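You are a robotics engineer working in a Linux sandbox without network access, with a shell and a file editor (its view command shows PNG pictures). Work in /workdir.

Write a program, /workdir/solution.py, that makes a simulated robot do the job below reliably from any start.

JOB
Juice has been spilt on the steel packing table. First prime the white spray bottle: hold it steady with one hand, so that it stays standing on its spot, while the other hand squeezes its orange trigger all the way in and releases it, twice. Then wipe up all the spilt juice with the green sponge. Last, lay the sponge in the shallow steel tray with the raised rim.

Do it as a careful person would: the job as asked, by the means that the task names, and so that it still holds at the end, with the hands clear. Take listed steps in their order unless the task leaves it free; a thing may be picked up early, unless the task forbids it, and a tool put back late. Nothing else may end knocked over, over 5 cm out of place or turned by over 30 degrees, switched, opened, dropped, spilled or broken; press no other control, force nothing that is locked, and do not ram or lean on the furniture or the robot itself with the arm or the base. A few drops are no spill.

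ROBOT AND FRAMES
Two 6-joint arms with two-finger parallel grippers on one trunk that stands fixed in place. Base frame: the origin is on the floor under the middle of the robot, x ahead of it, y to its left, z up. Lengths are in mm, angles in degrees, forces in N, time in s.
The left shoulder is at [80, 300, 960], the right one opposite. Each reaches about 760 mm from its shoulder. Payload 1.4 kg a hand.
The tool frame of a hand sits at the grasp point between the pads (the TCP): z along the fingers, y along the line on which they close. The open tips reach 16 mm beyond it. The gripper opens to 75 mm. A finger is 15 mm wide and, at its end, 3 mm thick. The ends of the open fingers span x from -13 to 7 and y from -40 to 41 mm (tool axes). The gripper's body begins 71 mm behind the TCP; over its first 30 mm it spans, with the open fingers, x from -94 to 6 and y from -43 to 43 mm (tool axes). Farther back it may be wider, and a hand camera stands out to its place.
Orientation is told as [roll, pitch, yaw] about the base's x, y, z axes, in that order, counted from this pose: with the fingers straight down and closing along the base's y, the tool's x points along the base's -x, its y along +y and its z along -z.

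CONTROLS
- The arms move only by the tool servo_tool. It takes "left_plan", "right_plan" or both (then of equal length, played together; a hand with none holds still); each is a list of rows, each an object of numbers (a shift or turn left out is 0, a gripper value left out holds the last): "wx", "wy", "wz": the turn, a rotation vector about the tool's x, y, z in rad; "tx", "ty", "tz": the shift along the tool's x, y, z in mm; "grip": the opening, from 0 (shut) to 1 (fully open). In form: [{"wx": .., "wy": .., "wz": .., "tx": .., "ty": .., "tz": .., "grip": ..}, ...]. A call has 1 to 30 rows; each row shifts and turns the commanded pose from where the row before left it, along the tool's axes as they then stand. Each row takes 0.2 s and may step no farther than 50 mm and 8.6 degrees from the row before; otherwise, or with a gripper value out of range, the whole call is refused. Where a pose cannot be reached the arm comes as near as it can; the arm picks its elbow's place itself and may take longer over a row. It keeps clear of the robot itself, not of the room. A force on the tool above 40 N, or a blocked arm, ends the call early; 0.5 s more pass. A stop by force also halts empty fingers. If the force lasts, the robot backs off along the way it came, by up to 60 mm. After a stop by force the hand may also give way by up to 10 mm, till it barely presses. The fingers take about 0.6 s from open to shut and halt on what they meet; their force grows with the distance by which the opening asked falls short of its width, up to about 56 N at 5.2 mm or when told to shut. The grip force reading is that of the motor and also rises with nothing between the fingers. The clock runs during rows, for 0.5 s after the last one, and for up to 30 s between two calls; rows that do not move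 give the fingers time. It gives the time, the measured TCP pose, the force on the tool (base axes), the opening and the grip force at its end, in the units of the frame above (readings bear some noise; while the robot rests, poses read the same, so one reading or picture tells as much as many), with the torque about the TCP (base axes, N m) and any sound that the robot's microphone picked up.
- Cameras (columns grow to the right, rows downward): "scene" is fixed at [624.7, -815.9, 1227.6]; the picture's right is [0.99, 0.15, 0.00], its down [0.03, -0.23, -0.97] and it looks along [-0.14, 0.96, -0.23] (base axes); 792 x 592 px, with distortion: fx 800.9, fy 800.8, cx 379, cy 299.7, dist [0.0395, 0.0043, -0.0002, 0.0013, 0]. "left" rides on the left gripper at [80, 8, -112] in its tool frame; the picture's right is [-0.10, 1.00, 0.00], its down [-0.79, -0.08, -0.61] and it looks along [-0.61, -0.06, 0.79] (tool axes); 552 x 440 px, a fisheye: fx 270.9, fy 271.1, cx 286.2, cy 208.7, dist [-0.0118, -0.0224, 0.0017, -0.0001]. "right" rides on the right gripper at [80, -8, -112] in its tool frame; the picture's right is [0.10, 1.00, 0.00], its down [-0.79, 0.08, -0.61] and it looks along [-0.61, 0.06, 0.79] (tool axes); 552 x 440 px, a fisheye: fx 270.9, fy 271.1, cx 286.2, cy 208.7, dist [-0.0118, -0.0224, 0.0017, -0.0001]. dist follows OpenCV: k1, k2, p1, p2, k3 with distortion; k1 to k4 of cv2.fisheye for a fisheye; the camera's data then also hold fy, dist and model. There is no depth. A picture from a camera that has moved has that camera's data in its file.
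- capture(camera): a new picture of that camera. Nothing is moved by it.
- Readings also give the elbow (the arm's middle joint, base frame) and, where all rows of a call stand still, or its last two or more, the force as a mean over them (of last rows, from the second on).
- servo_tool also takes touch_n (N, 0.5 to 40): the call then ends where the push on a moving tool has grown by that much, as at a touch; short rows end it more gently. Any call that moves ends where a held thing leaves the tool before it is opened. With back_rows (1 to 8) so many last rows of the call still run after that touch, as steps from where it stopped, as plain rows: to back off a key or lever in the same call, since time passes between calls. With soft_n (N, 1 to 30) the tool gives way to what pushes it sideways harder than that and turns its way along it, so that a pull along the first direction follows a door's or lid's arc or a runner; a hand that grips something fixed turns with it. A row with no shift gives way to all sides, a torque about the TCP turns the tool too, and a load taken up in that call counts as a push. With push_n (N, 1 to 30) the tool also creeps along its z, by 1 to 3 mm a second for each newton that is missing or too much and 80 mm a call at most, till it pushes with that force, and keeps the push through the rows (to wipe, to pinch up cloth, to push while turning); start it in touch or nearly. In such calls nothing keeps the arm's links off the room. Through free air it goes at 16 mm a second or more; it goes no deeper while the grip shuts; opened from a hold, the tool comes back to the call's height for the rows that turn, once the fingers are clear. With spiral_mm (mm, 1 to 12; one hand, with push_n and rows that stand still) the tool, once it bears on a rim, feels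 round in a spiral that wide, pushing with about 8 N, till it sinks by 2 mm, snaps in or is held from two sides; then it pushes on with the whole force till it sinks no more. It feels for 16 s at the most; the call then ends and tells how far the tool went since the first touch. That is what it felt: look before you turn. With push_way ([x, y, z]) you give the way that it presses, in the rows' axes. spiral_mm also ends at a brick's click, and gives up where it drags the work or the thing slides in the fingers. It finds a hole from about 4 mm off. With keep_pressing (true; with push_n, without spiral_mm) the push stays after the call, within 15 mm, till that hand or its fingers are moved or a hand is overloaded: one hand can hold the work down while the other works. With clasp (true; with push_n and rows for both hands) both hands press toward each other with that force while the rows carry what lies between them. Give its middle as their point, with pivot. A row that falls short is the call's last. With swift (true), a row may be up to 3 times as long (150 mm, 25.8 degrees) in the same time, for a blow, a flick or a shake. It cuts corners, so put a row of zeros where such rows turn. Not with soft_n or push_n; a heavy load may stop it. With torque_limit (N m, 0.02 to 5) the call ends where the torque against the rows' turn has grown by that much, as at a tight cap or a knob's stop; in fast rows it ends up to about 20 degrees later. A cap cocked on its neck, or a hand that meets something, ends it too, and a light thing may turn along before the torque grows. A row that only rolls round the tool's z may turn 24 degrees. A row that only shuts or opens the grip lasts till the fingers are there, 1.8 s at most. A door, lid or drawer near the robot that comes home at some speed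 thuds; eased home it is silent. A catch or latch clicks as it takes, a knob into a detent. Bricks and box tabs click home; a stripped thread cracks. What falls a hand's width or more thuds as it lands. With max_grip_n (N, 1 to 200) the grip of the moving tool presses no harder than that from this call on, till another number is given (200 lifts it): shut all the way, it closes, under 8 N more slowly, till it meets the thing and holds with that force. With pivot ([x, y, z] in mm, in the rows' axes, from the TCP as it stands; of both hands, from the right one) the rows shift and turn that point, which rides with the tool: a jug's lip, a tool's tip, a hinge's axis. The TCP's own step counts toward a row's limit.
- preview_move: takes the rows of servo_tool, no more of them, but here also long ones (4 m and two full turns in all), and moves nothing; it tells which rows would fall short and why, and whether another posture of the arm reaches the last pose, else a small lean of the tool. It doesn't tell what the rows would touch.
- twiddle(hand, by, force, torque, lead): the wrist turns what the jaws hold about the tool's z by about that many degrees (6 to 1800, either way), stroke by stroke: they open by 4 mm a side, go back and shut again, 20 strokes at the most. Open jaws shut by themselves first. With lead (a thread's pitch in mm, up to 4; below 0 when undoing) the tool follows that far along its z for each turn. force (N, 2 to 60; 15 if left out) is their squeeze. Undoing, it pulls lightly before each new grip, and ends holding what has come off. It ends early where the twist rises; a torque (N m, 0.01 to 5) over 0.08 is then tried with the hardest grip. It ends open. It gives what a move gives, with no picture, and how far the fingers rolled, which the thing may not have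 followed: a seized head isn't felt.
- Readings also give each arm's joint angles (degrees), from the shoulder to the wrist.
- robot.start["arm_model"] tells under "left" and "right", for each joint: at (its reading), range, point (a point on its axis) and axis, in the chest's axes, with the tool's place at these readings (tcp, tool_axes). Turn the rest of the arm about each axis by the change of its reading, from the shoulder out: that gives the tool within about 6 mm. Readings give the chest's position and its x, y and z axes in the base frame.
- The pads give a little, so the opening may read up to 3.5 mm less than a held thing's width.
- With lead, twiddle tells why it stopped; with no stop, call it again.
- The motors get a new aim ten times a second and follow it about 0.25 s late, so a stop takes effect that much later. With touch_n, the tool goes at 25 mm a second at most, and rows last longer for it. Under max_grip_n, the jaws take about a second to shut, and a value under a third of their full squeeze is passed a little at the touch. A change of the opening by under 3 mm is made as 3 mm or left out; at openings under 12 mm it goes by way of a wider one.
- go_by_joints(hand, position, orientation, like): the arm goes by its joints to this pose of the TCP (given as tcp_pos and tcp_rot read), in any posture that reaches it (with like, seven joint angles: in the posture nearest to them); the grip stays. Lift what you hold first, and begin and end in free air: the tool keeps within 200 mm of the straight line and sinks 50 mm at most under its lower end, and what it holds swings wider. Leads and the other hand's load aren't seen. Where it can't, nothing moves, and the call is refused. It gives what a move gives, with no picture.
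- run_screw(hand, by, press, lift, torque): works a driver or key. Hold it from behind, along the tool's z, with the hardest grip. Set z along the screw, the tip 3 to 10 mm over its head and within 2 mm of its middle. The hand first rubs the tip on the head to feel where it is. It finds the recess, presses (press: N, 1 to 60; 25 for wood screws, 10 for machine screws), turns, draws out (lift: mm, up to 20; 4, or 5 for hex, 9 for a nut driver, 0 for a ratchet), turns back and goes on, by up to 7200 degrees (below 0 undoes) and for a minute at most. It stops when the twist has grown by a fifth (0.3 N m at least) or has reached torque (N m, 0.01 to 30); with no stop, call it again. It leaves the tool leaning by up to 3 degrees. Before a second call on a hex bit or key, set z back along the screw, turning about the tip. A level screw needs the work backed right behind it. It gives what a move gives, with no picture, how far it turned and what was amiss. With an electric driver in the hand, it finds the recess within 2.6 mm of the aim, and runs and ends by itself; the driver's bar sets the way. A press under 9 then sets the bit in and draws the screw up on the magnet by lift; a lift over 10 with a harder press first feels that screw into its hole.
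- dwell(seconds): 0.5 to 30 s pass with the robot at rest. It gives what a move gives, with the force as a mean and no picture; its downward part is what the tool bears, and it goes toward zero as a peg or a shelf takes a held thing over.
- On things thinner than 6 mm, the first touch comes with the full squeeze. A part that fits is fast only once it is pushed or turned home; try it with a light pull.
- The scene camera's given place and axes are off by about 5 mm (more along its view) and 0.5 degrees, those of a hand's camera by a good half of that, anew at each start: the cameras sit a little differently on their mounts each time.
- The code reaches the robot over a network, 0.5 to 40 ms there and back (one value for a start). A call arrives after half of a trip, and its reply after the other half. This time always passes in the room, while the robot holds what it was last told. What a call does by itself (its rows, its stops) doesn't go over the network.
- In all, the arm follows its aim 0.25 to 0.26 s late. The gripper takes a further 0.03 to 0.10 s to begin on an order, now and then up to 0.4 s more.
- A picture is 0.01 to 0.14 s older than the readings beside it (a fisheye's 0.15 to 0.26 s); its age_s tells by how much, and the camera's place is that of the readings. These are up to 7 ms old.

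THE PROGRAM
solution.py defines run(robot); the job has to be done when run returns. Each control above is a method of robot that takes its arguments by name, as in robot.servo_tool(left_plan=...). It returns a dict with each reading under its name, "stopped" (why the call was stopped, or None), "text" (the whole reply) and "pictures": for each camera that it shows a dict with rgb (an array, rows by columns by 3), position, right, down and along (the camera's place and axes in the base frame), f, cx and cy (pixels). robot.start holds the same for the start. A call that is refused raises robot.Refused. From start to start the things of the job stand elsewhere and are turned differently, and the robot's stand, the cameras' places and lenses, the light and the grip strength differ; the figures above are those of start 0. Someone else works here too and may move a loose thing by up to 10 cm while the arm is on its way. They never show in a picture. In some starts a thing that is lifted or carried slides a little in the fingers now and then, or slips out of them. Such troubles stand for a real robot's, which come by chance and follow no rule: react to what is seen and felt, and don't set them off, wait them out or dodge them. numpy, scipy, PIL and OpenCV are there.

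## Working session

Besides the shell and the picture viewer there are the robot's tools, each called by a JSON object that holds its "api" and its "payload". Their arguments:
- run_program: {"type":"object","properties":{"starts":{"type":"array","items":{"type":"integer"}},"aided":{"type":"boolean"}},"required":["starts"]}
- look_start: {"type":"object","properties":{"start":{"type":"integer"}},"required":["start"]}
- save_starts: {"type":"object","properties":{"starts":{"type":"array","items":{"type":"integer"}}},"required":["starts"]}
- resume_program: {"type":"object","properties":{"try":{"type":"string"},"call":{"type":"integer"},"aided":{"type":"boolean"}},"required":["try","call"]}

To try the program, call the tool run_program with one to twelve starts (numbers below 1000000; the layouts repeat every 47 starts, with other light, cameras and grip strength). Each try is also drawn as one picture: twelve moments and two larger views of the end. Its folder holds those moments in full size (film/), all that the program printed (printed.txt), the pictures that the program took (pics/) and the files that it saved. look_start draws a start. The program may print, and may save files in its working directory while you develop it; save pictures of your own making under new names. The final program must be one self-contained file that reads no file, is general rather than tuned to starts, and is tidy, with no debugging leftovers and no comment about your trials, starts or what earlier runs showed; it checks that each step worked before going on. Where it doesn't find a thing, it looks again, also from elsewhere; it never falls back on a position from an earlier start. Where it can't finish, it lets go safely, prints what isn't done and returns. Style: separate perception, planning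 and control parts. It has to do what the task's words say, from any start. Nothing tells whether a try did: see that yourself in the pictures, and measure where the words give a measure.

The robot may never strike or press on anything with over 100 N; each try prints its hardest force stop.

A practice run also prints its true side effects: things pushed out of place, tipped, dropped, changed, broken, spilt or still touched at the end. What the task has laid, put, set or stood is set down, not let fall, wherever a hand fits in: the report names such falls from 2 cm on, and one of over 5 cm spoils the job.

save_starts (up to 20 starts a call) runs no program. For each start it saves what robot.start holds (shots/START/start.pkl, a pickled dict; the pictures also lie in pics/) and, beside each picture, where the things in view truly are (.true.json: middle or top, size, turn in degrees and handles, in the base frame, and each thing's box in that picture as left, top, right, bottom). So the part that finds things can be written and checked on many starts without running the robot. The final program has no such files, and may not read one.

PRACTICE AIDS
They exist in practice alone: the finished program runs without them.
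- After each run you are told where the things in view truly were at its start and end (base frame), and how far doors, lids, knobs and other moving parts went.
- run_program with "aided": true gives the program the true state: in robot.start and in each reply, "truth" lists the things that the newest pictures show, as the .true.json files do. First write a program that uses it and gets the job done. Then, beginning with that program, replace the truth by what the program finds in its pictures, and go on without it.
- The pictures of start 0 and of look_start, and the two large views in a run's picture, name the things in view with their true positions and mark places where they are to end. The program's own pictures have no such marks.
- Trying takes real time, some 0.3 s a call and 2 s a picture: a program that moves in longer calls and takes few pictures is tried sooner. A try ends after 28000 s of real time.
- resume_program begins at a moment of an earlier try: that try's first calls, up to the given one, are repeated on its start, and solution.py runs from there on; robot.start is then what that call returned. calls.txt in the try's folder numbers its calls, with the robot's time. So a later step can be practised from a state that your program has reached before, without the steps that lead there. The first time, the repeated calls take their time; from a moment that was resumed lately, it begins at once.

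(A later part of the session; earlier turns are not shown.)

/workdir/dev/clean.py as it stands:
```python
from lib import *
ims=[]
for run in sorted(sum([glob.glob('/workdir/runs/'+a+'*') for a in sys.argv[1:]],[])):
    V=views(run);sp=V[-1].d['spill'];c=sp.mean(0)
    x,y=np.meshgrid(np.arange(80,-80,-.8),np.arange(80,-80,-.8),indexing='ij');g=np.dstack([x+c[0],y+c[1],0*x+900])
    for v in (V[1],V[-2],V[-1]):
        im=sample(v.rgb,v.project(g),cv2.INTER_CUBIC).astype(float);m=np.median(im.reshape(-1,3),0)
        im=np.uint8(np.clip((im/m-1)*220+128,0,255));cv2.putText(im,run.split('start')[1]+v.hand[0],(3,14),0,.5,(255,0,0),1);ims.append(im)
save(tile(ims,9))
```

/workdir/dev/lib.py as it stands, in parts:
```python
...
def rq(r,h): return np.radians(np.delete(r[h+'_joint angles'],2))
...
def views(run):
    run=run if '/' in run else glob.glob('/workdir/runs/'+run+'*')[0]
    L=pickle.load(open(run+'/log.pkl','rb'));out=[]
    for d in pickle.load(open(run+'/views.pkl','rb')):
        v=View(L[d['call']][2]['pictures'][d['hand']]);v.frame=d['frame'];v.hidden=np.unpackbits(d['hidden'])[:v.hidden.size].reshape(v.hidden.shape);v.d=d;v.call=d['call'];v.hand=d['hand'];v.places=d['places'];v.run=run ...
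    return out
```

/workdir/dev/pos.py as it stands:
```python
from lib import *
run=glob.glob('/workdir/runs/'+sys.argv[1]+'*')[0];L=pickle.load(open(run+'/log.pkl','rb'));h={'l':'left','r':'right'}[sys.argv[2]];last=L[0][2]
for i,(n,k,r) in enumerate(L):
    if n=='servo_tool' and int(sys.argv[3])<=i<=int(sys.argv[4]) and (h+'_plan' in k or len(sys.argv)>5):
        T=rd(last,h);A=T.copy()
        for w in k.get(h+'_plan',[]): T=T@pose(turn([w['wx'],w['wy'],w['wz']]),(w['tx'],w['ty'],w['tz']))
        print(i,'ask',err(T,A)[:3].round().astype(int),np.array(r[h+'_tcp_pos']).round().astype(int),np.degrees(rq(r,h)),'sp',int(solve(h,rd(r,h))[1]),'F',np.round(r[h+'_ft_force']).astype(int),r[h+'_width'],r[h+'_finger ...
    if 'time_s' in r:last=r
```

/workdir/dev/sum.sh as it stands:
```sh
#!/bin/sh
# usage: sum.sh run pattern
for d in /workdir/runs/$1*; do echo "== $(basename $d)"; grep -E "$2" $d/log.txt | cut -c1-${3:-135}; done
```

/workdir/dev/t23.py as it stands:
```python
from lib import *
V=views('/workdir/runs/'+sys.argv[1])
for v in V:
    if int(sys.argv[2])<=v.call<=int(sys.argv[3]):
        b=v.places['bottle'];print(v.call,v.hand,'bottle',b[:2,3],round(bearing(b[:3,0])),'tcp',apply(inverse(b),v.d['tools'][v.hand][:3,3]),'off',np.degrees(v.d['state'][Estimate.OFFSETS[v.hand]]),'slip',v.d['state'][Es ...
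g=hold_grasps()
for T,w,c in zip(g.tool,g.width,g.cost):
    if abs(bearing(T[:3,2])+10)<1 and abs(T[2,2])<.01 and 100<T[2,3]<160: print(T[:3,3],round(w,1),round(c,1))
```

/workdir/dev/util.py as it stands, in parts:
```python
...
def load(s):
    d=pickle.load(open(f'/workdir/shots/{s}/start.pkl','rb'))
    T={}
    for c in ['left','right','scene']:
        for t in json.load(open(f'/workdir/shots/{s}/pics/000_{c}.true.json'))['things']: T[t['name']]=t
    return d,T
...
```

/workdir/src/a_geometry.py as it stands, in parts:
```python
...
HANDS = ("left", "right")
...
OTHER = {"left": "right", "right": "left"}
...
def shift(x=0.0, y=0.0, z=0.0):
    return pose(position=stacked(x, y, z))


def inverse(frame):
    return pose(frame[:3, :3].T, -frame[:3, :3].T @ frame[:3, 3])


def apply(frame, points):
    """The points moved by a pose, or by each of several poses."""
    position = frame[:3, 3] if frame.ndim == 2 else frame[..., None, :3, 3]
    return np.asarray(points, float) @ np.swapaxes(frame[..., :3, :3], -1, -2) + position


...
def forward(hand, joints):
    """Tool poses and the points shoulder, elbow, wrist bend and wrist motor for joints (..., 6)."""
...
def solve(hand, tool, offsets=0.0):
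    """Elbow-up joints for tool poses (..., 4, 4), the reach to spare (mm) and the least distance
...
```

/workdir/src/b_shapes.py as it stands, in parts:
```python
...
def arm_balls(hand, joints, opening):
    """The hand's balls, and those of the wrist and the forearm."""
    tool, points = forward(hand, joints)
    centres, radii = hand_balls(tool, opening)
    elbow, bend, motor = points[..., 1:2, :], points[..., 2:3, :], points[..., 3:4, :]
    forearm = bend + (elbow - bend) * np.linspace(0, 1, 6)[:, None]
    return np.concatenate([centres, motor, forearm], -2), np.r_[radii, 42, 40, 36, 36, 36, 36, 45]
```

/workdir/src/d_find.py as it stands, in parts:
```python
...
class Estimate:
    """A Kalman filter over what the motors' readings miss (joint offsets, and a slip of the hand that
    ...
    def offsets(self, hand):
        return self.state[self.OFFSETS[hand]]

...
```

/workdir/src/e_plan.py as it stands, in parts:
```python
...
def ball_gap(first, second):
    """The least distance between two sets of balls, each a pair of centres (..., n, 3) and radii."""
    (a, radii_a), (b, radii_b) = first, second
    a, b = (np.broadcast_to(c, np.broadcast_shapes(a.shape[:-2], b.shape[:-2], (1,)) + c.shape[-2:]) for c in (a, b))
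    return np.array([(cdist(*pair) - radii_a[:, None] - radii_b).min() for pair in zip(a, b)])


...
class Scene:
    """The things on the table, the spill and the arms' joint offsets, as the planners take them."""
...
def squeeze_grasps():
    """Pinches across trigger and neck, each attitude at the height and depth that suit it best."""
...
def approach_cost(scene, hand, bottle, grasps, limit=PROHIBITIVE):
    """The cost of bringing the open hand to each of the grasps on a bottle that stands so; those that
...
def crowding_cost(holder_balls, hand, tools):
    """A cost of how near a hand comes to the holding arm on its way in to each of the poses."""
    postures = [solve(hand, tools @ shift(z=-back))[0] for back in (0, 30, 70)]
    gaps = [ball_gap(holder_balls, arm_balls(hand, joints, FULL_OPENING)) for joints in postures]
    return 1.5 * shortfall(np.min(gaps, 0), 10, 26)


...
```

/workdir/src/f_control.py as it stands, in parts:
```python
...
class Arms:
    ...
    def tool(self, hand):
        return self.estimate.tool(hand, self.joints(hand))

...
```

{"api": "run_program", "payload": {"starts": [308,312,313,314,315,316,317,318,319,320,321,322]}}

```text
start 308: the program ran to its end; ended at 711 s after 441 calls; force stops 0; side effects: none; picture: runs/021_start308/film.png
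truly, at the start (base frame, mm): spray bottle middle [753.0, 169.0, 1035.0], turned -105.0 degrees; third spray bottle trigger middle [762.0, 205.0, 1125.0], turned to -0.0 degrees (shut 0.0, open 20.0); sponge middle [530.0, 130.0, 915.0]; shallow steel tray middle [564.0, -195.0, 911.0], turned 86.0 degrees; label scale print button middle [582.0, -488.0, 919.0], slid to -0.0 (shut 0.0, open 3.0); label scale tare button middle [582.0, -522.0, 919.0], slid to -0.0 (shut 0.0, open 3.0); label scale middle [692.0, -430.0, 909.0], turned -90.0 degrees; label scale pan middle [716.0, -430.0, 929.0], slid to 0.2 (shut 0.0, open 9.0); rye loaf middle [525.0, -700.0, 937.0], turned 20.0 degrees
truly, at the end (base frame, mm): spray bottle middle [748.0, 163.0, 1035.0], turned -105.0 degrees; third spray bottle trigger middle [758.0, 199.0, 1125.0], turned to -0.0 degrees (shut 0.0, open 20.0); sponge middle [561.0, -191.0, 919.0]; shallow steel tray middle [564.0, -195.0, 911.0], turned 86.0 degrees; label scale print button middle [582.0, -488.0, 919.0], slid to -0.0 (shut 0.0, open 3.0); label scale tare button middle [582.0, -522.0, 919.0], slid to -0.0 (shut 0.0, open 3.0)
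truly, parts that move: third spray bottle trigger turns from 0 (shut) to 20 (open) degrees: -0 at the start, -0 to 20 on the way, -0 at the end; label scale print button slides from 0 (shut) to 3 (open) mm: -0 at the start, -0 to -0 on the way, -0 at the end; label scale tare button slides from 0 (shut) to 3 (open) mm: -0 at the start, -0 to -0 on the way, -0 at the end; label scale pan slides from 0 (shut) to 9 (open) mm: 0.2 at the start, 0.2 to 0.2 on the way, 0.2 at the end; bag sealer bar turns from 0 (shut) to 22 (open) degrees: 22 at the start, 22 to 22 on the way, 22 at the end; stopcock turns from 90 (shut) to 0 (open) degrees: 0 at the start, 0 to 0 on the way, 0 at the end
The two hands cannot both get at the bottle as it stands; for the priming it is moved by 36 mm and turned by 30 degrees.
priming the bottle: the left hand was stopped on its way
The two hands cannot both get at the bottle as it stands; for the priming it is moved by 12 mm and turned by 4 degrees.
The two hands cannot both get at the bottle as it stands; for the priming it is moved by 14 mm and turned by 15 degrees.
wiping up the juice: some juice is left
Done.
cpu 151.4 calls 442

start 312: the program ran to its end; ended at 419 s after 265 calls; force stops 0; side effects: none; picture: runs/021_start312/film.png
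truly, at the start (base frame, mm): spray bottle middle [748.0, 112.0, 1035.0], turned 73.0 degrees; third spray bottle trigger middle [737.0, 77.0, 1125.0], turned to -0.0 degrees (shut 0.0, open 20.0); sponge middle [530.0, 180.0, 915.0]; shallow steel tray middle [667.0, -137.0, 911.0], turned -7.0 degrees; label scale print button middle [617.0, -468.0, 919.0], slid to -0.0 (shut 0.0, open 3.0); label scale tare button middle [617.0, -502.0, 919.0], slid to -0.0 (shut 0.0, open 3.0); label scale middle [727.0, -410.0, 909.0], turned -90.0 degrees; label scale pan middle [751.0, -410.0, 929.0], slid to 0.2 (shut 0.0, open 9.0); rye loaf middle [560.0, -680.0, 937.0], turned 20.0 degrees
truly, at the end (base frame, mm): spray bottle middle [753.0, 114.0, 1035.0], turned 74.0 degrees; third spray bottle trigger middle [743.0, 79.0, 1125.0], turned to -0.0 degrees (shut 0.0, open 20.0); sponge middle [663.0, -131.0, 919.0]; shallow steel tray middle [667.0, -137.0, 911.0], turned -7.0 degrees; label scale print button middle [617.0, -468.0, 919.0], slid to -0.0 (shut 0.0, open 3.0); label scale tare button middle [617.0, -502.0, 919.0], slid to -0.0 (shut 0.0, open 3.0)
truly, parts that move: third spray bottle trigger turns from 0 (shut) to 20 (open) degrees: -0 at the start, -0 to 20 on the way, -0 at the end; label scale print button slides from 0 (shut) to 3 (open) mm: -0 at the start, -0 to -0 on the way, -0 at the end; label scale tare button slides from 0 (shut) to 3 (open) mm: -0 at the start, -0 to -0 on the way, -0 at the end; label scale pan slides from 0 (shut) to 9 (open) mm: 0.2 at the start, 0.2 to 0.2 on the way, 0.2 at the end; bag sealer bar turns from 0 (shut) to 22 (open) degrees: 22 at the start, 22 to 22 on the way, 22 at the end; stopcock turns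 from 90 (shut) to 0 (open) degrees: 0 at the start, 0 to 0 on the way, 0 at the end
The two hands cannot both get at the bottle as it stands; for the priming it is moved by 24 mm and turned by 45 degrees.
Done.
cpu 87.5 calls 266

start 313: the program ran to its end; ended at 250 s after 144 calls; force stops 0; side effects: none; picture: runs/021_start313/film.png
truly, at the start (base frame, mm): spray bottle middle [646.0, 155.0, 1035.0], turned 127.0 degrees; third spray bottle trigger middle [668.0, 126.0, 1125.0], turned to -0.0 degrees (shut 0.0, open 20.0); sponge middle [480.0, 80.0, 915.0]; shallow steel tray middle [586.0, -251.0, 911.0], turned -12.0 degrees; label scale print button middle [611.0, -538.0, 919.0], slid to -0.0 (shut 0.0, open 3.0); label scale tare button middle [611.0, -572.0, 919.0], slid to -0.0 (shut 0.0, open 3.0)
truly, at the end (base frame, mm): spray bottle middle [646.0, 155.0, 1035.0], turned 126.0 degrees; third spray bottle trigger middle [668.0, 125.0, 1125.0], turned to -0.0 degrees (shut 0.0, open 20.0); sponge middle [588.0, -250.0, 919.0]; shallow steel tray middle [586.0, -251.0, 911.0], turned -12.0 degrees; bag sealer bar middle [763.0, -27.0, 1019.0], turned to 22.0 degrees (shut 0.0, open 22.0)
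truly, parts that move: third spray bottle trigger turns from 0 (shut) to 20 (open) degrees: -0 at the start, -0 to 20 on the way, -0 at the end; label scale print button slides from 0 (shut) to 3 (open) mm: -0 at the start, -0 to -0 on the way, -0 at the end; label scale tare button slides from 0 (shut) to 3 (open) mm: -0 at the start, -0 to -0 on the way, -0 at the end; bag sealer bar turns from 0 (shut) to 22 (open) degrees: 22 at the start, 22 to 22 on the way, 22 at the end; stopcock turns from 90 (shut) to 0 (open) degrees: 0 at the start, 0 to 0 on the way, 0 at the end; label scale pan slides from 0 (shut) to 9 (open) mm: 0.2 at the start, 0.2 to 0.2 on the way, 0.2 at the end
Done.
cpu 63.7 calls 145

start 314: the program ran to its end; ended at 369 s after 228 calls; force stops 0; side effects: none; picture: runs/021_start314/film.png
truly, at the start (base frame, mm): spray bottle middle [601.0, 158.0, 1035.0], turned 20.0 degrees; third spray bottle trigger middle [566.0, 146.0, 1125.0], turned to -0.0 degrees (shut 0.0, open 20.0); sponge middle [480.0, 80.0, 915.0]; shallow steel tray middle [541.0, -249.0, 911.0], turned 91.0 degrees; label scale print button middle [589.0, -538.0, 919.0], slid to -0.0 (shut 0.0, open 3.0); label scale tare button middle [589.0, -572.0, 919.0], slid to -0.0 (shut 0.0, open 3.0); label scale middle [699.0, -480.0, 909.0], turned -90.0 degrees
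truly, at the end (base frame, mm): spray bottle middle [596.0, 159.0, 1035.0], turned 23.0 degrees; third spray bottle trigger middle [562.0, 145.0, 1125.0], turned to -0.0 degrees (shut 0.0, open 20.0); sponge middle [537.0, -243.0, 919.0]; shallow steel tray middle [541.0, -249.0, 911.0], turned 91.0 degrees; bag sealer bar middle [763.0, -27.0, 1019.0], turned to 22.0 degrees (shut 0.0, open 22.0)
truly, parts that move: third spray bottle trigger turns from 0 (shut) to 20 (open) degrees: -0 at the start, -0 to 20 on the way, -0 at the end; label scale print button slides from 0 (shut) to 3 (open) mm: -0 at the start, -0 to -0 on the way, -0 at the end; label scale tare button slides from 0 (shut) to 3 (open) mm: -0 at the start, -0 to -0 on the way, -0 at the end; bag sealer bar turns from 0 (shut) to 22 (open) degrees: 22 at the start, 22 to 22 on the way, 22 at the end; stopcock turns from 90 (shut) to 0 (open) degrees: 0 at the start, 0 to 0 on the way, 0 at the end; label scale pan slides from 0 (shut) to 9 (open) mm: 0.2 at the start, 0.2 to 0.2 on the way, 0.2 at the end
priming the bottle: the second hand cannot get at the trigger
priming the bottle: the second hand cannot get at the trigger
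Done.
cpu 85.8 calls 229

start 315: the program ran to its end; ended at 701 s after 425 calls; force stops 0; side effects: none; picture: runs/021_start315/film.png
truly, at the start (base frame, mm): spray bottle middle [725.0, 170.0, 1035.0], turned 44.0 degrees; third spray bottle trigger middle [699.0, 145.0, 1125.0], turned to -0.0 degrees (shut 0.0, open 20.0); sponge middle [530.0, 130.0, 915.0]; shallow steel tray middle [542.0, -183.0, 911.0], turned 18.0 degrees; label scale print button middle [617.0, -514.0, 919.0], slid to -0.0 (shut 0.0, open 3.0); label scale tare button middle [617.0, -548.0, 919.0], slid to -0.0 (shut 0.0, open 3.0)
truly, at the end (base frame, mm): spray bottle middle [724.0, 167.0, 1035.0], turned 43.0 degrees; third spray bottle trigger middle [697.0, 142.0, 1125.0], turned to -0.0 degrees (shut 0.0, open 20.0); sponge middle [545.0, -181.0, 919.0]; shallow steel tray middle [542.0, -183.0, 911.0], turned 18.0 degrees
truly, parts that move: third spray bottle trigger turns from 0 (shut) to 20 (open) degrees: -0 at the start, -0 to 20 on the way, -0 at the end; label scale print button slides from 0 (shut) to 3 (open) mm: -0 at the start, -0 to -0 on the way, -0 at the end; label scale tare button slides from 0 (shut) to 3 (open) mm: -0 at the start, -0 to -0 on the way, -0 at the end; bag sealer bar turns from 0 (shut) to 22 (open) degrees: 22 at the start, 22 to 22 on the way, 22 at the end; stopcock turns from 90 (shut) to 0 (open) degrees: 0 at the start, 0 to 0 on the way, 0 at the end; label scale pan slides from 0 (shut) to 9 (open) mm: 0.2 at the start, 0.2 to 0.2 on the way, 0.2 at the end
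The two hands cannot both get at the bottle as it stands; for the priming it is moved by 23 mm and turned by 15 degrees.
wiping up the juice: some juice is left
wiping up the juice: some juice is left
wiping up the juice: some juice is left
Done.
cpu 188.9 calls 426

start 316: the program ran to its end; ended at 402 s after 242 calls; force stops 0; side effects: none; picture: runs/021_start316/film.png
truly, at the start (base frame, mm): spray bottle middle [706.0, 143.0, 1035.0], turned -90.0 degrees; third spray bottle trigger middle [706.0, 179.0, 1125.0], turned to -0.0 degrees (shut 0.0, open 20.0); sponge middle [480.0, 180.0, 915.0]; shallow steel tray middle [635.0, -183.0, 911.0], turned -160.0 degrees; label scale print button middle [567.0, -469.0, 919.0], slid to -0.0 (shut 0.0, open 3.0); label scale tare button middle [567.0, -503.0, 919.0], slid to -0.0 (shut 0.0, open 3.0); label scale middle [677.0, -411.0, 909.0], turned -90.0 degrees; label scale pan middle [701.0, -411.0, 929.0], slid to 0.2 (shut 0.0, open 9.0); rye loaf middle [510.0, -681.0, 937.0], turned 20.0 degrees
truly, at the end (base frame, mm): spray bottle middle [710.0, 151.0, 1035.0], turned -89.0 degrees; third spray bottle trigger middle [709.0, 188.0, 1125.0], turned to -0.0 degrees (shut 0.0, open 20.0); sponge middle [629.0, -180.0, 919.0]; shallow steel tray middle [635.0, -183.0, 911.0], turned -160.0 degrees; label scale print button middle [567.0, -469.0, 919.0], slid to -0.0 (shut 0.0, open 3.0); bag sealer bar middle [763.0, 73.0, 1019.0], turned to 22.0 degrees (shut 0.0, open 22.0); label scale tare button middle [567.0, -503.0, 919.0], slid to -0.0 (shut 0.0, open 3.0); label scale middle [677.0, -411.0, 909.0], turned -90.0 degrees; label scale pan middle [701.0, -411.0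, 929.0], slid to 0.2 (shut 0.0, open 9.0)
truly, parts that move: third spray bottle trigger turns from 0 (shut) to 20 (open) degrees: -0 at the start, -0 to 20 on the way, -0 at the end; label scale print button slides from 0 (shut) to 3 (open) mm: -0 at the start, -0 to -0 on the way, -0 at the end; label scale tare button slides from 0 (shut) to 3 (open) mm: -0 at the start, -0 to -0 on the way, -0 at the end; label scale pan slides from 0 (shut) to 9 (open) mm: 0.2 at the start, 0.2 to 0.2 on the way, 0.2 at the end; bag sealer bar turns from 0 (shut) to 22 (open) degrees: 22 at the start, 22 to 22 on the way, 22 at the end; stopcock turns from 90 (shut) to 0 (open) degrees: 0 at the start, 0 to 0 on the way, 0 at the end
The two hands cannot both get at the bottle as it stands; for the priming it is moved by 16 mm and turned by 45 degrees.
Done.
cpu 87.6 calls 243

start 317: the program ran to its end; ended at 383 s after 244 calls; force stops 0; side effects: none; picture: runs/021_start317/film.png
truly, at the start (base frame, mm): spray bottle middle [690.0, 165.0, 1035.0], turned -98.0 degrees; third spray bottle trigger middle [696.0, 202.0, 1125.0], turned to -0.0 degrees (shut 0.0, open 20.0); sponge middle [480.0, 130.0, 915.0]; shallow steel tray middle [567.0, -206.0, 911.0], turned -73.0 degrees; label scale print button middle [567.0, -522.0, 919.0], slid to -0.0 (shut 0.0, open 3.0); label scale tare button middle [567.0, -556.0, 919.0], slid to -0.0 (shut 0.0, open 3.0); label scale middle [677.0, -464.0, 909.0], turned -90.0 degrees; label scale pan middle [701.0, -464.0, 929.0], slid to 0.2 (shut 0.0, open 9.0)
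truly, at the end (base frame, mm): spray bottle middle [687.0, 168.0, 1035.0], turned -98.0 degrees; third spray bottle trigger middle [691.0, 204.0, 1125.0], turned to -0.0 degrees (shut 0.0, open 20.0); sponge middle [567.0, -206.0, 919.0]; shallow steel tray middle [567.0, -206.0, 911.0], turned -73.0 degrees; bag sealer bar middle [763.0, 23.0, 1019.0], turned to 22.0 degrees (shut 0.0, open 22.0); label scale print button middle [567.0, -522.0, 919.0], slid to -0.0 (shut 0.0, open 3.0)
truly, parts that move: third spray bottle trigger turns from 0 (shut) to 20 (open) degrees: -0 at the start, -0 to 20 on the way, -0 at the end; label scale print button slides from 0 (shut) to 3 (open) mm: -0 at the start, -0 to -0 on the way, -0 at the end; label scale tare button slides from 0 (shut) to 3 (open) mm: -0 at the start, -0 to -0 on the way, -0 at the end; label scale pan slides from 0 (shut) to 9 (open) mm: 0.2 at the start, 0.2 to 0.2 on the way, 0.2 at the end; bag sealer bar turns from 0 (shut) to 22 (open) degrees: 22 at the start, 22 to 22 on the way, 22 at the end; stopcock turns from 90 (shut) to 0 (open) degrees: 0 at the start, 0 to 0 on the way, 0 at the end
The two hands cannot both get at the bottle as it stands; for the priming it is moved by 0 mm and turned by 30 degrees.
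Done.
cpu 86.4 calls 245

start 318: the program ran to its end; ended at 256 s after 152 calls; force stops 0; side effects: none; picture: runs/021_start318/film.png
truly, at the start (base frame, mm): spray bottle middle [599.0, 90.0, 1035.0], turned 20.0 degrees; third spray bottle trigger middle [564.0, 78.0, 1125.0], turned to -0.0 degrees (shut 0.0, open 20.0); sponge middle [430.0, 80.0, 915.0]; shallow steel tray middle [579.0, -243.0, 911.0], turned -165.0 degrees; label scale print button middle [561.0, -538.0, 919.0], slid to -0.0 (shut 0.0, open 3.0); label scale tare button middle [561.0, -572.0, 919.0], slid to -0.0 (shut 0.0, open 3.0); label scale middle [671.0, -480.0, 909.0], turned -90.0 degrees; label scale pan middle [695.0, -480.0, 929.0], slid to 0.2 (shut 0.0, open 9.0)
truly, at the end (base frame, mm): spray bottle middle [599.0, 90.0, 1035.0], turned 20.0 degrees; third spray bottle trigger middle [564.0, 77.0, 1125.0], turned to -0.0 degrees (shut 0.0, open 20.0); sponge middle [580.0, -227.0, 919.0]; shallow steel tray middle [579.0, -243.0, 911.0], turned -165.0 degrees; bag sealer bar middle [713.0, -27.0, 1019.0], turned to 22.0 degrees (shut 0.0, open 22.0); label scale print button middle [561.0, -538.0, 919.0], slid to -0.0 (shut 0.0, open 3.0)
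truly, parts that move: third spray bottle trigger turns from 0 (shut) to 20 (open) degrees: -0 at the start, -0 to 20 on the way, -0 at the end; label scale print button slides from 0 (shut) to 3 (open) mm: -0 at the start, -0 to -0 on the way, -0 at the end; label scale tare button slides from 0 (shut) to 3 (open) mm: -0 at the start, -0 to -0 on the way, -0 at the end; label scale pan slides from 0 (shut) to 9 (open) mm: 0.2 at the start, 0.2 to 0.2 on the way, 0.2 at the end; bag sealer bar turns from 0 (shut) to 22 (open) degrees: 22 at the start, 22 to 22 on the way, 22 at the end; stopcock turns from 90 (shut) to 0 (open) degrees: 0 at the start, 0 to 0 on the way, 0 at the end
Done.
cpu 62.0 calls 153

start 319: the program ran to its end; ended at 247 s after 144 calls; force stops 0; side effects: none; picture: runs/021_start319/film.png
truly, at the start (base frame, mm): spray bottle middle [628.0, 78.0, 1035.0], turned 59.0 degrees; third spray bottle trigger middle [609.0, 46.0, 1125.0], turned to -0.0 degrees (shut 0.0, open 20.0); sponge middle [480.0, 80.0, 915.0]; shallow steel tray middle [641.0, -214.0, 911.0], turned -176.0 degrees; label scale print button middle [619.0, -538.0, 919.0], slid to -0.0 (shut 0.0, open 3.0); label scale tare button middle [619.0, -572.0, 919.0], slid to -0.0 (shut 0.0, open 3.0)
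truly, at the end (base frame, mm): spray bottle middle [626.0, 78.0, 1035.0], turned 60.0 degrees; third spray bottle trigger middle [608.0, 46.0, 1125.0], turned to -0.0 degrees (shut 0.0, open 20.0); sponge middle [640.0, -210.0, 919.0]; shallow steel tray middle [641.0, -214.0, 911.0], turned -176.0 degrees; bag sealer bar middle [763.0, -27.0, 1019.0], turned to 22.0 degrees (shut 0.0, open 22.0)
truly, parts that move: third spray bottle trigger turns from 0 (shut) to 20 (open) degrees: -0 at the start, -0 to 20 on the way, -0 at the end; label scale print button slides from 0 (shut) to 3 (open) mm: -0 at the start, -0 to -0 on the way, -0 at the end; label scale tare button slides from 0 (shut) to 3 (open) mm: -0 at the start, -0 to -0 on the way, -0 at the end; bag sealer bar turns from 0 (shut) to 22 (open) degrees: 22 at the start, 22 to 22 on the way, 22 at the end; stopcock turns from 90 (shut) to 0 (open) degrees: 0 at the start, 0 to 0 on the way, 0 at the end; label scale pan slides from 0 (shut) to 9 (open) mm: 0.2 at the start, 0.2 to 0.2 on the way, 0.2 at the end
Done.
cpu 62.5 calls 145

start 320: the program ran to its end; ended at 381 s after 231 calls; force stops 0; side effects: none; picture: runs/021_start320/film.png
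truly, at the start (base frame, mm): spray bottle middle [636.0, 175.0, 1035.0], turned -2.0 degrees; third spray bottle trigger middle [599.0, 177.0, 1125.0], turned to -0.0 degrees (shut 0.0, open 20.0); sponge middle [430.0, 130.0, 915.0]; shallow steel tray middle [562.0, -204.0, 911.0], turned 17.0 degrees; label scale print button middle [491.0, -488.0, 919.0], slid to -0.0 (shut 0.0, open 3.0); label scale tare button middle [491.0, -522.0, 919.0], slid to -0.0 (shut 0.0, open 3.0); label scale middle [601.0, -430.0, 909.0], turned -90.0 degrees; label scale pan middle [625.0, -430.0, 929.0], slid to 0.2 (shut 0.0, open 9.0); rye loaf middle [434.0, -700.0, 937.0], turned 20.0 degrees; bag sealer bar middle [713.0, 23.0, 1019.0], turned to 22.0 degrees (shut 0.0, open 22.0)
truly, at the end (base frame, mm): spray bottle middle [634.0, 178.0, 1035.0], turned -3.0 degrees; third spray bottle trigger middle [598.0, 180.0, 1125.0], turned to -0.0 degrees (shut 0.0, open 20.0); sponge middle [564.0, -199.0, 919.0]; shallow steel tray middle [562.0, -204.0, 911.0], turned 17.0 degrees; label scale print button middle [491.0, -488.0, 919.0], slid to -0.0 (shut 0.0, open 3.0); bag sealer bar middle [713.0, 23.0, 1019.0], turned to 22.0 degrees (shut 0.0, open 22.0); label scale middle [601.0, -430.0, 909.0], turned -90.0 degrees; label scale pan middle [625.0, -430.0, 929.0], slid to 0.2 (shut 0.0, open 9.0); label scale tare button middle [491.0, -522.0, 919.0], slid to -0.0 (shut 0.0, open 3.0)
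truly, parts that move: third spray bottle trigger turns from 0 (shut) to 20 (open) degrees: -0 at the start, -0 to 20 on the way, -0 at the end; label scale print button slides from 0 (shut) to 3 (open) mm: -0 at the start, -0 to -0 on the way, -0 at the end; label scale tare button slides from 0 (shut) to 3 (open) mm: -0 at the start, -0 to -0 on the way, -0 at the end; label scale pan slides from 0 (shut) to 9 (open) mm: 0.2 at the start, 0.2 to 0.2 on the way, 0.2 at the end; bag sealer bar turns from 0 (shut) to 22 (open) degrees: 22 at the start, 22 to 22 on the way, 22 at the end; stopcock turns from 90 (shut) to 0 (open) degrees: 0 at the start, 0 to 0 on the way, 0 at the end
The two hands cannot both get at the bottle as it stands; for the priming it is moved by 0 mm and turned by 30 degrees.
Done.
cpu 90.8 calls 232

start 321: the program ran to its end; ended at 510 s after 328 calls; force stops 0; side effects: none; picture: runs/021_start321/film.png
truly, at the start (base frame, mm): spray bottle middle [793.0, 265.0, 1035.0], turned 170.0 degrees; third spray bottle trigger middle [829.0, 259.0, 1125.0], turned to -0.0 degrees (shut 0.0, open 20.0); sponge middle [480.0, 180.0, 915.0]; shallow steel tray middle [605.0, -165.0, 911.0], turned -4.0 degrees; label scale print button middle [612.0, -438.0, 919.0], slid to -0.0 (shut 0.0, open 3.0); label scale tare button middle [612.0, -472.0, 919.0], slid to -0.0 (shut 0.0, open 3.0); label scale middle [722.0, -380.0, 909.0], turned -90.0 degrees; rye loaf middle [555.0, -650.0, 937.0], turned 20.0 degrees
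truly, at the end (base frame, mm): spray bottle middle [789.0, 271.0, 1035.0], turned 164.0 degrees; third spray bottle trigger middle [825.0, 263.0, 1125.0], turned to -0.0 degrees (shut 0.0, open 20.0); sponge middle [604.0, -156.0, 919.0]; shallow steel tray middle [605.0, -165.0, 911.0], turned -4.0 degrees; label scale print button middle [612.0, -438.0, 919.0], slid to -0.0 (shut 0.0, open 3.0); bag sealer bar middle [763.0, 73.0, 1019.0], turned to 22.0 degrees (shut 0.0, open 22.0); label scale tare button middle [612.0, -472.0, 919.0], slid to -0.0 (shut 0.0, open 3.0)
truly, parts that move: third spray bottle trigger turns from 0 (shut) to 20 (open) degrees: -0 at the start, -0 to 20 on the way, -0 at the end; label scale print button slides from 0 (shut) to 3 (open) mm: -0 at the start, -0 to -0 on the way, -0 at the end; label scale tare button slides from 0 (shut) to 3 (open) mm: -0 at the start, -0 to -0 on the way, -0 at the end; bag sealer bar turns from 0 (shut) to 22 (open) degrees: 22 at the start, 22 to 22 on the way, 22 at the end; stopcock turns from 90 (shut) to 0 (open) degrees: 0 at the start, 0 to 0 on the way, 0 at the end; label scale pan slides from 0 (shut) to 9 (open) mm: 0.2 at the start, 0.2 to 0.2 on the way, 0.2 at the end
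The two hands cannot both get at the bottle as it stands; for the priming it is moved by 144 mm and turned by 45 degrees.
The two hands cannot both get at the bottle as it stands; for the priming it is moved by 35 mm and turned by 4 degrees.
Done.
cpu 100.3 calls 329

start 322: the program ran to its end; ended at 263 s after 159 calls; force stops 0; side effects: none; picture: runs/021_start322/film.png
truly, at the start (base frame, mm): spray bottle middle [621.0, 122.0, 1035.0], turned 32.0 degrees; third spray bottle trigger middle [590.0, 102.0, 1125.0], turned to -0.0 degrees (shut 0.0, open 20.0); sponge middle [430.0, 130.0, 915.0]; shallow steel tray middle [463.0, -213.0, 911.0], turned 13.0 degrees; label scale print button middle [517.0, -511.0, 919.0], slid to -0.0 (shut 0.0, open 3.0); label scale tare button middle [517.0, -545.0, 919.0], slid to -0.0 (shut 0.0, open 3.0); label scale middle [627.0, -453.0, 909.0], turned -90.0 degrees; label scale pan middle [651.0, -453.0, 929.0], slid to 0.2 (shut 0.0, open 9.0); rye loaf middle [460.0, -723.0, 937.0], turned 20.0 degrees; bag sealer bar middle [713.0, 23.0, 1019.0], turned to 22.0 degrees (shut 0.0, open 22.0)
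truly, at the end (base frame, mm): spray bottle middle [621.0, 122.0, 1035.0], turned 33.0 degrees; third spray bottle trigger middle [590.0, 102.0, 1125.0], turned to -0.0 degrees (shut 0.0, open 20.0); sponge middle [464.0, -212.0, 919.0]; shallow steel tray middle [463.0, -213.0, 911.0], turned 13.0 degrees; bag sealer bar middle [713.0, 23.0, 1019.0], turned to 22.0 degrees (shut 0.0, open 22.0); label scale print button middle [517.0, -511.0, 919.0], slid to -0.0 (shut 0.0, open 3.0); label scale middle [627.0, -453.0, 909.0], turned -90.0 degrees; label scale pan middle [651.0, -453.0, 929.0], slid to 0.2 (shut 0.0, open 9.0); label scale tare button middle [517.0, -545.0, 919.0], slid to -0.0 (shut 0.0, open 3.0)
truly, parts that move: third spray bottle trigger turns from 0 (shut) to 20 (open) degrees: -0 at the start, -0 to 20 on the way, -0 at the end; label scale print button slides from 0 (shut) to 3 (open) mm: -0 at the start, -0 to -0 on the way, -0 at the end; label scale tare button slides from 0 (shut) to 3 (open) mm: -0 at the start, -0 to -0 on the way, -0 at the end; label scale pan slides from 0 (shut) to 9 (open) mm: 0.2 at the start, 0.2 to 0.2 on the way, 0.2 at the end; bag sealer bar turns from 0 (shut) to 22 (open) degrees: 22 at the start, 22 to 22 on the way, 22 at the end; stopcock turns from 90 (shut) to 0 (open) degrees: 0 at the start, 0 to 0 on the way, 0 at the end
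Done.
cpu 66.4 calls 160
```

```bash
cd /workdir/dev && export OMP_NUM_THREADS=1 OPENBLAS_NUM_THREADS=1 && python3 clean.py 021 && ./sum.sh 021_start308 "SETBACK|plan|carry|hold|squeezed|reach|astray|inspect|grasp" 200; ./sum.sh 021_start314 "SETBACK|plan|carry|hold|squeeze"; ./sum.sh 021_start315 "SETBACK|inspect|grasp|pressed|wiped|spill"; ./sum.sh 021_start321 "SETBACK|plan|carry|hold|astray"
```

```text
== 021_start308
10 21s plan 7.95 right az-10 dip0 r0 z120 | az-97 dip-8 r0 z198
10 21s carry left az-80 dip0 r0 z187 [-32.  -16.  -29.8]
33 59s hold 27.59 31.1 31.8
62 101s plan 7.12 right az-10 dip0 r0 z120 | az-97 dip-16 r0 z202
97 146s hold 49.3 46.2 16.2
101 156s SETBACK priming the bottle the left hand was stopped on its way
109 169s plan 8.22 right az-10 dip0 r0 z120 | az-97 dip-16 r0 z202
109 169s carry left az-80 dip-12 r0 z185 [-12.1  -1.5  -3.7]
126 197s hold 27.59 30.2 32.3
149 231s plan 5.44 right az0 dip0 r0 z120 | az-90 dip-16 r6 z200
149 231s carry left az-80 dip-12 r0 z185 [-12.5   5.3 -15.1]
171 263s hold 27.59 30.0 32.5
195 298s plan 4.8 right az0 dip0 r0 z120 | az-90 dip-16 r6 z200
218 330s hold 48.05 49.4 16.3
247 365s squeezed 66.25 54.0 38.5
258 378s squeezed 66.25 56.4 42.9
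272 405s astray 33.01 46.4
272 405s carry left az-80 dip0 r0 z187 [25.3 21.2 46.2]
293 438s hold 27.59 30.2 32.3
321 480s astray 4.08 1.11
325 493s inspect [1509, 1384] [1.0, 0.99] 0
325 493s sponge grasp right [  0.8   0.   -0.7 -23.    0.   22.3]
360 559s inspect [0, 0] [0.7, 0.88] 118
364 569s inspect [0, 0, 0, 0] [0.7, 0.88, 0.38, 0.76] 75
368 577s inspect [0, 0, 0, 0, 0, 0] [0.7, 0.88, 0.38, 0.76, 0.0, 0.88] 64
368 577s SETBACK wiping up the juice some juice is left
372 585s inspect [0, 0] [0.72, 0.88] 112
376 597s inspect [0, 0, 0, 0] [0.7, 0.88, 0.48, 0.86] 65
380 605s inspect [0, 0, 0, 0, 0, 0] [0.7, 0.88, 0.48, 0.86, 0.0, 0.87] 60
380 605s sponge grasp right [ 0.6  0.  -0.8 -3.   0.  23.5]
418 662s inspect [0, 0] [0.77, 1.0] 0
420 662s sponge grasp right [ 0.5  0.  -0.8 -3.   0.  24.1]
== 021_start314
10 21s plan 8.78 right az-180 dip0 r0 z255 | az90 dip-8 r6 z194
34 59s hold 24.8 23.9 18.6
37 65s SETBACK priming the bottle the second hand cannot get at the trigger
45 79s plan 8.56 right az-120 dip-12 r0 z163 | az90 dip0 r12 z204
71 116s hold 47.5 45.6 17.9
74 121s SETBACK priming the bottle the second hand cannot get at the trigger
82 135s plan 6.07 right az-120 dip-12 r0 z163 | az90 dip0 r12 z204
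101 165s hold 47.19 44.9 17.5
104 170s squeeze az90 dip0 r12 z204
122 189s squeezed 66.07 54.0 40.0
135 202s squeezed 66.07 56.8 34.5
== 021_start315
6 8s spill 1306 [584. -54. 900.] [680.  12. 900.]
172 262s inspect [1507, 1393] [1.0, 1.0] 0
172 262s sponge grasp right [  0.8   0.   -0.7 -13.    0.   22.3]
201 305s pressed 0.04 [-1.0, 0.2, 2.1] 38
204 320s wiped [1.8 6.8 0.1] [7.6, 4.6, 0.5] 7.2
218 338s inspect [0, 0] [0.66, 0.93] 64
222 349s inspect [0, 0, 0, 0] [0.66, 0.93, 0.53, 0.91] 26
226 358s inspect [0, 0, 0, 0, 0, 0] [0.66, 0.93, 0.53, 0.91, 0.0, 0.88] 26
226 358s SETBACK wiping up the juice some juice is left
230 365s inspect [0, 0] [0.65, 0.91] 63
234 377s inspect [0, 0, 0, 0] [0.65, 0.91, 0.58, 0.85] 38
238 385s inspect [0, 0, 0, 0, 0, 0] [0.65, 0.91, 0.58, 0.85, 0.0, 0.87] 38
238 385s sponge grasp right [ 0.7  0.  -0.7 -3.   0.  22.8]
260 417s pressed -1.76 [6.7, 4.7, 2.8] 19
261 420s wiped [-0.9  5.5 -0.3] [5.5, 4.5, 2.4] 8.2
274 438s inspect [0, 0] [0.7, 0.89] 111
278 448s inspect [0, 0, 0, 0] [0.7, 0.89, 0.52, 0.86] 67
282 456s inspect [0, 0, 0, 0, 0, 0] [0.7, 0.89, 0.52, 0.86, 0.0, 0.87] 63
282 456s SETBACK wiping up the juice some juice is left
286 463s inspect [0, 0] [0.71, 0.9] 110
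290 474s inspect [0, 0, 0, 0] [0.71, 0.89, 0.6, 0.87] 60
294 482s inspect [0, 0, 0, 0, 0, 0] [0.71, 0.9, 0.6, 0.87, 0.0, 0.87] 58
294 482s sponge grasp right [ 0.7  0.  -0.7 -3.   0.  22.8]
313 512s pressed -0.33 [-0.3, 0.6, 2.4] 19
314 516s wiped [-0.8  4.   0.7] [4.1, 3.5, 2.3] 7.3
330 536s inspect [0, 0] [0.73, 0.9] 104
334 547s inspect [0, 0, 0, 0] [0.73, 0.9, 0.64, 0.87] 59
338 555s inspect [0, 0, 0, 0, 0, 0] [0.73, 0.9, 0.64, 0.87, 0.0, 0.88] 51
338 555s SETBACK wiping up the juice some juice is left
342 563s inspect [0, 0] [0.74, 0.89] 107
346 573s inspect [0, 0, 0, 0] [0.74, 0.89, 0.65, 0.86] 57
350 582s inspect [0, 0, 0, 0, 0, 0] [0.74, 0.89, 0.65, 0.86, 0.0, 0.88] 53
350 582s sponge grasp right [ 0.6  0.  -0.8 -3.   0.  23.5]
377 619s pressed -0.24 [8.5, 3.8, 4.7] 19
378 622s wiped [-0.5  6.1 -0.7] [1.7, 1.5, 1.8] 7.8
392 641s inspect [0, 0] [0.74, 0.98] 1
396 652s inspect [0, 0, 0, 0] [0.74, 0.98, 0.61, 0.92] 0
400 658s sponge grasp right [ 0.5  0.  -0.8 -3.   0.  24.1]
== 021_start321
10 21s plan 1.98 right az0 dip0 r0 z135 | az-97 dip-8 r0 z198
10 21s carry left az0 dip-12 r0 z253 [-120.   -80.    44.8]
34 60s hold 24.8 23.8 35.6
83 125s plan 2.65 right az0 dip0 r0 z135 | az-97 dip-8 r0 z198
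83 125s carry left az0 dip-12 r0 z185 [-10.1 -33.9  -3.8]
107 159s hold 27.6 30.1 35.5
130 190s plan 3.73 right az0 dip0 r0 z135 | az-97 dip-8 r0 z198
155 225s hold 41.53 46.2 16.7
205 286s astray 141.73 45.83
205 286s carry left az0 dip-12 r0 z253 [131.1  78.3 -45.6]
223 313s hold 24.8 23.8 35.9
260 364s astray 4.64 6.88
```

View /tmp/v.png

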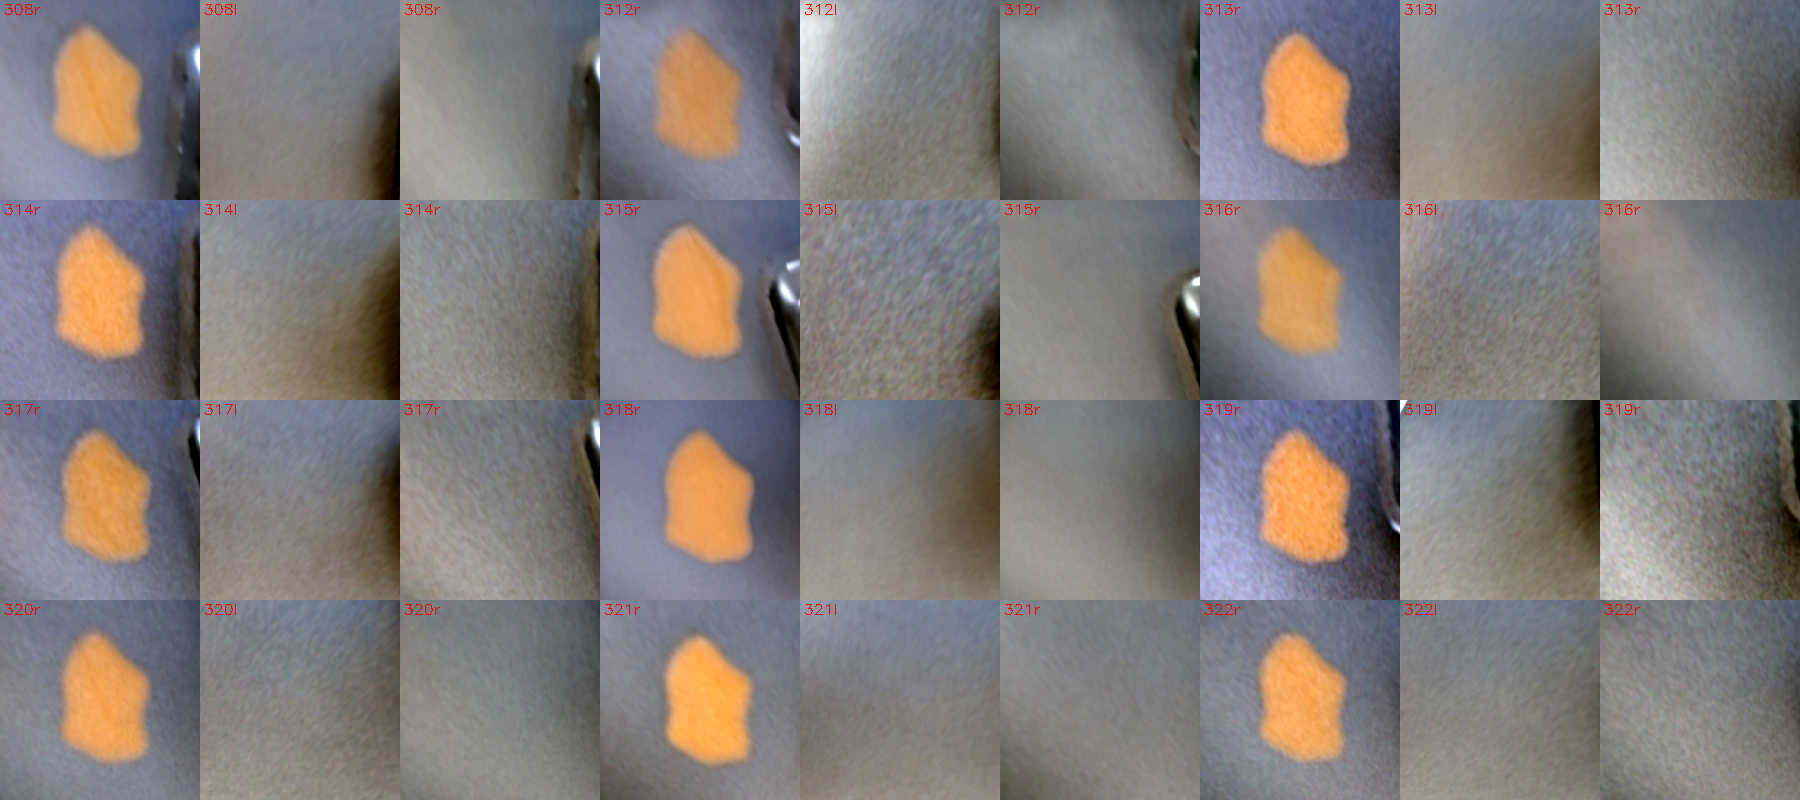

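```bash
cd /workdir/dev && export OMP_NUM_THREADS=1 OPENBLAS_NUM_THREADS=1 && grep -E "^(9[5-9]|10[0-3]) " ../runs/021_start308/log.txt | cut -c1-190; python3 pos.py 021_start308 r 93 104 all; python3 t23.py 021_start308 85 109 | cut -c1-70 | head -5; echo; grep -E "^(3[3-7]|7[0-4]|10[0-4]) " ../runs/021_start314/log.txt | cut -c1-150; python3 t23.py 021_start314 8 110 | cut -c1-120 | head -30
```

```text
97 146s hold 49.3 46.2 16.2
98 146s track bottle 0.86 123 [ 1.9  1.8 -0.3 -0.1  0.  -0.6]
100 152s track bottle 0.78 281 [-13.2   3.5 -10.4  -0.    0.1  -0.2]
100 152s squeeze az-90 dip-16 r0 z202
101 156s servo stop left stopped in row 3 (right hand): the held thing left the tool; the commanded pose is now the measured one []
101 156s SETBACK priming the bottle the left hand was stopped on its way
102 157s servo stop right stopped in row 1 (right hand): the held thing left the tool; the commanded pose is now the measured one []
93 ask [ 3 -5 -2] [ 699  113 1017] [31.7 72.  26.5 -7.5 84.1 -0.9] sp 3 F [1 1 1] 75.1 0.1 
94 ask [-2  2  2] [ 698  115 1018] [31.8 72.  26.3 -7.4 84.2 -0.9] sp 3 F [-3 -3  0] 75.1 0.0 
95 ask [ 0 -1  1] [ 699  114 1017] [31.8 72.  26.3 -7.4 84.2 -0.9] sp 3 F [-2 -1  0] 75.1 0.0 
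96 ask [0 0 0] [ 698  114 1022] [31.8 72.  25.2 -6.3 84.2 -1. ] sp 2 F [-5 -3  0] 61.0 0.1 
97 ask [0 0 0] [ 699  114 1019] [31.8 72.  26.2 -7.4 84.4 -0.9] sp 3 F [3 1 1] 46.2 16.2 
99 ask [0 0 0] [ 700  112 1021] [31.6 71.9 25.6 -6.6 84.3 -0.9] sp 2 F [-13  -8   0] 43.2 15.5 
101 ask [0 0 0] [ 700  114 1029] [31.7 71.9 25.5 -8.  84.6 -0.6] sp 3 F [8 5 0] 22.1 0.0 STOP
102 ask [ 2 -4  9] [ 700  114 1029] [31.8 71.4 26.8 -9.2 84.5 -0.6] sp 3 F [0 0 1] 10.8 1.1 STOP
103 ask [0 0 0] [ 700  114 1025] [31.7 71.5 27.4 -9.8 84.4 -0.6] sp 3 F [-1 -1 -2] 56.2 0.1 
104 ask [0 0 0] [ 700  113 1029] [31.7 71.6 26.2 -8.8 84.4 -0.6] sp 3 F [-2 -1  0] 75.1 0.0 
87 right bottle [724.6 139.9] 47 tcp [-39.7   4.9 127.3] off [ 0.3 -1.
98 right bottle [725.2 140.2] 47 tcp [-40.6   4.3 119. ] off [ 0.3 -1.
100 left bottle [726.5 141.5] 47 tcp [ 20.9  80.1 187.1] off [ 0.9  2.
108 left bottle [725.4 145.3] 47 tcp [-201.1  322.8  248.2] off [ 1.  
109 right bottle [725.5 145.1] 47 tcp [-438.5  111.2  259.9] off [ 0.5

34 59s hold 24.8 23.9 18.6
35 59s track bottle 0.77 183 [-0.2 -0.1 -0.2 -0.1  0.   0.1]
37 65s track bottle 0.92 220 [-14.1   7.7 -12.8  -0.   -0.   -0.4]
37 65s SETBACK priming the bottle the second hand cannot get at the trigger
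71 116s hold 47.5 45.6 17.9
72 116s track bottle 0.76 154 [ 0.5 -0.6  0.4 -0.1  0.   1.5]
74 121s track bottle 0.83 208 [-8.9  5.1 -6.6  0.1 -0.1 -0.4]
74 121s SETBACK priming the bottle the second hand cannot get at the trigger
101 165s hold 47.19 44.9 17.5
102 165s track bottle 0.71 191 [-0.2  0.8  0.9 -0.2  0.2 -1.5]
104 170s track bottle 0.8 214 [-8.6  4.3 -7.1  0.1 -0.   1.7]
104 170s squeeze az90 dip0 r12 z204Traceback (most recent call last):
  File "/workdir/dev/t23.py", line 5, in <module>
    b=v.places['bottle'];print(v.call,v.hand,'bottle',b[:2,3],round(bearing(b[:3,0])),'tcp',apply(inverse(b),v.d['tools'][v.hand][:3,3]),'off',np.degrees(v.d['state'][Estimate.OFFSETS[v.hand]]),'slip',v.d['state'][Estimate.SLIP[v.hand]][:3])
      ~~~~~~~~^^^^^^^^^^
KeyError: 'bottle'
```

```bash
cd /workdir/dev && export OMP_NUM_THREADS=1 OPENBLAS_NUM_THREADS=1 && cat > t24.py <<'E'
from lib import *
run='/workdir/runs/'+sys.argv[1];V={v.call:v for v in views(run)};L=pickle.load(open(run+'/log.pkl','rb'))
for c in map(int,sys.argv[2:]):
    v=V[c];e=Estimate();e.state=v.d['state'];h=v.hand;o=OTHER[h]
    r=[x for _,_,x in L[:c] if 'left_width' in x][-1]
    sc=Scene(v.places,{k:e.offsets(k) for k in HANDS},v.d['spill'])
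    q=rq(r,o)+e.offsets(o);C,R=arm_balls(o,q,r[o+'_width']);balls=(apply(e.tool(o,rq(r,o))@inverse(forward(o,q)[0]),C),R)
    b=v.places['bottle'];pool=squeeze_grasps();T=b@pool.tool
    a=approach_cost(sc,h,b,pool);cr=crowding_cost(balls,h,T)
    gaps=np.min([ball_gap(balls,arm_balls(h,solve(h,T@shift(z=-k))[0],75)) for k in (0,30,70)],0)
    room=np.min([solve(h,T@shift(z=-k),e.offsets(h))[2] for k in (0,30,85)],0)
    print(c,'feasible approach',(a<100).sum(),'crowd',(cr<100).sum(),'holder tcp',apply(inverse(b),v.d['tools'][o][:3,3]))
    for i in np.argsort(a+cr)[:4]: print('  ',round(a[i],1),round(cr[i],1),'gap',round(gaps[i],1),'room',round(room[i],1))
E
python3 t24.py 021_start314 37 74 104
```

```text
37 feasible approach 44 crowd 36 holder tcp [ 33.    0.2 254.9]
   2.8 4.3 gap 10.4 room 5.0
   3.2 4.0 gap 10.8 room 5.2
   114.5 3.3 gap 12.2 room -19.1
   114.8 3.3 gap 12.3 room -19.3
74 feasible approach 44 crowd 2 holder tcp [  1.7   1.4 165. ]
   118.6 4.0 gap 10.9 room -32.7
   2.5 166.0 gap 8.9 room 7.8
   2.8 167.1 gap 7.8 room 5.4
   5.2 169.7 gap 5.0 room 18.3
104 feasible approach 39 crowd 41 holder tcp [  6.4  11.9 162.6]
   3.5 1.1 gap 18.2 room 4.8
   1.9 3.2 gap 12.5 room 13.2
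   1.8 3.4 gap 12.1 room 15.1
   7.8 3.5 gap 12.0 room 4.3
```

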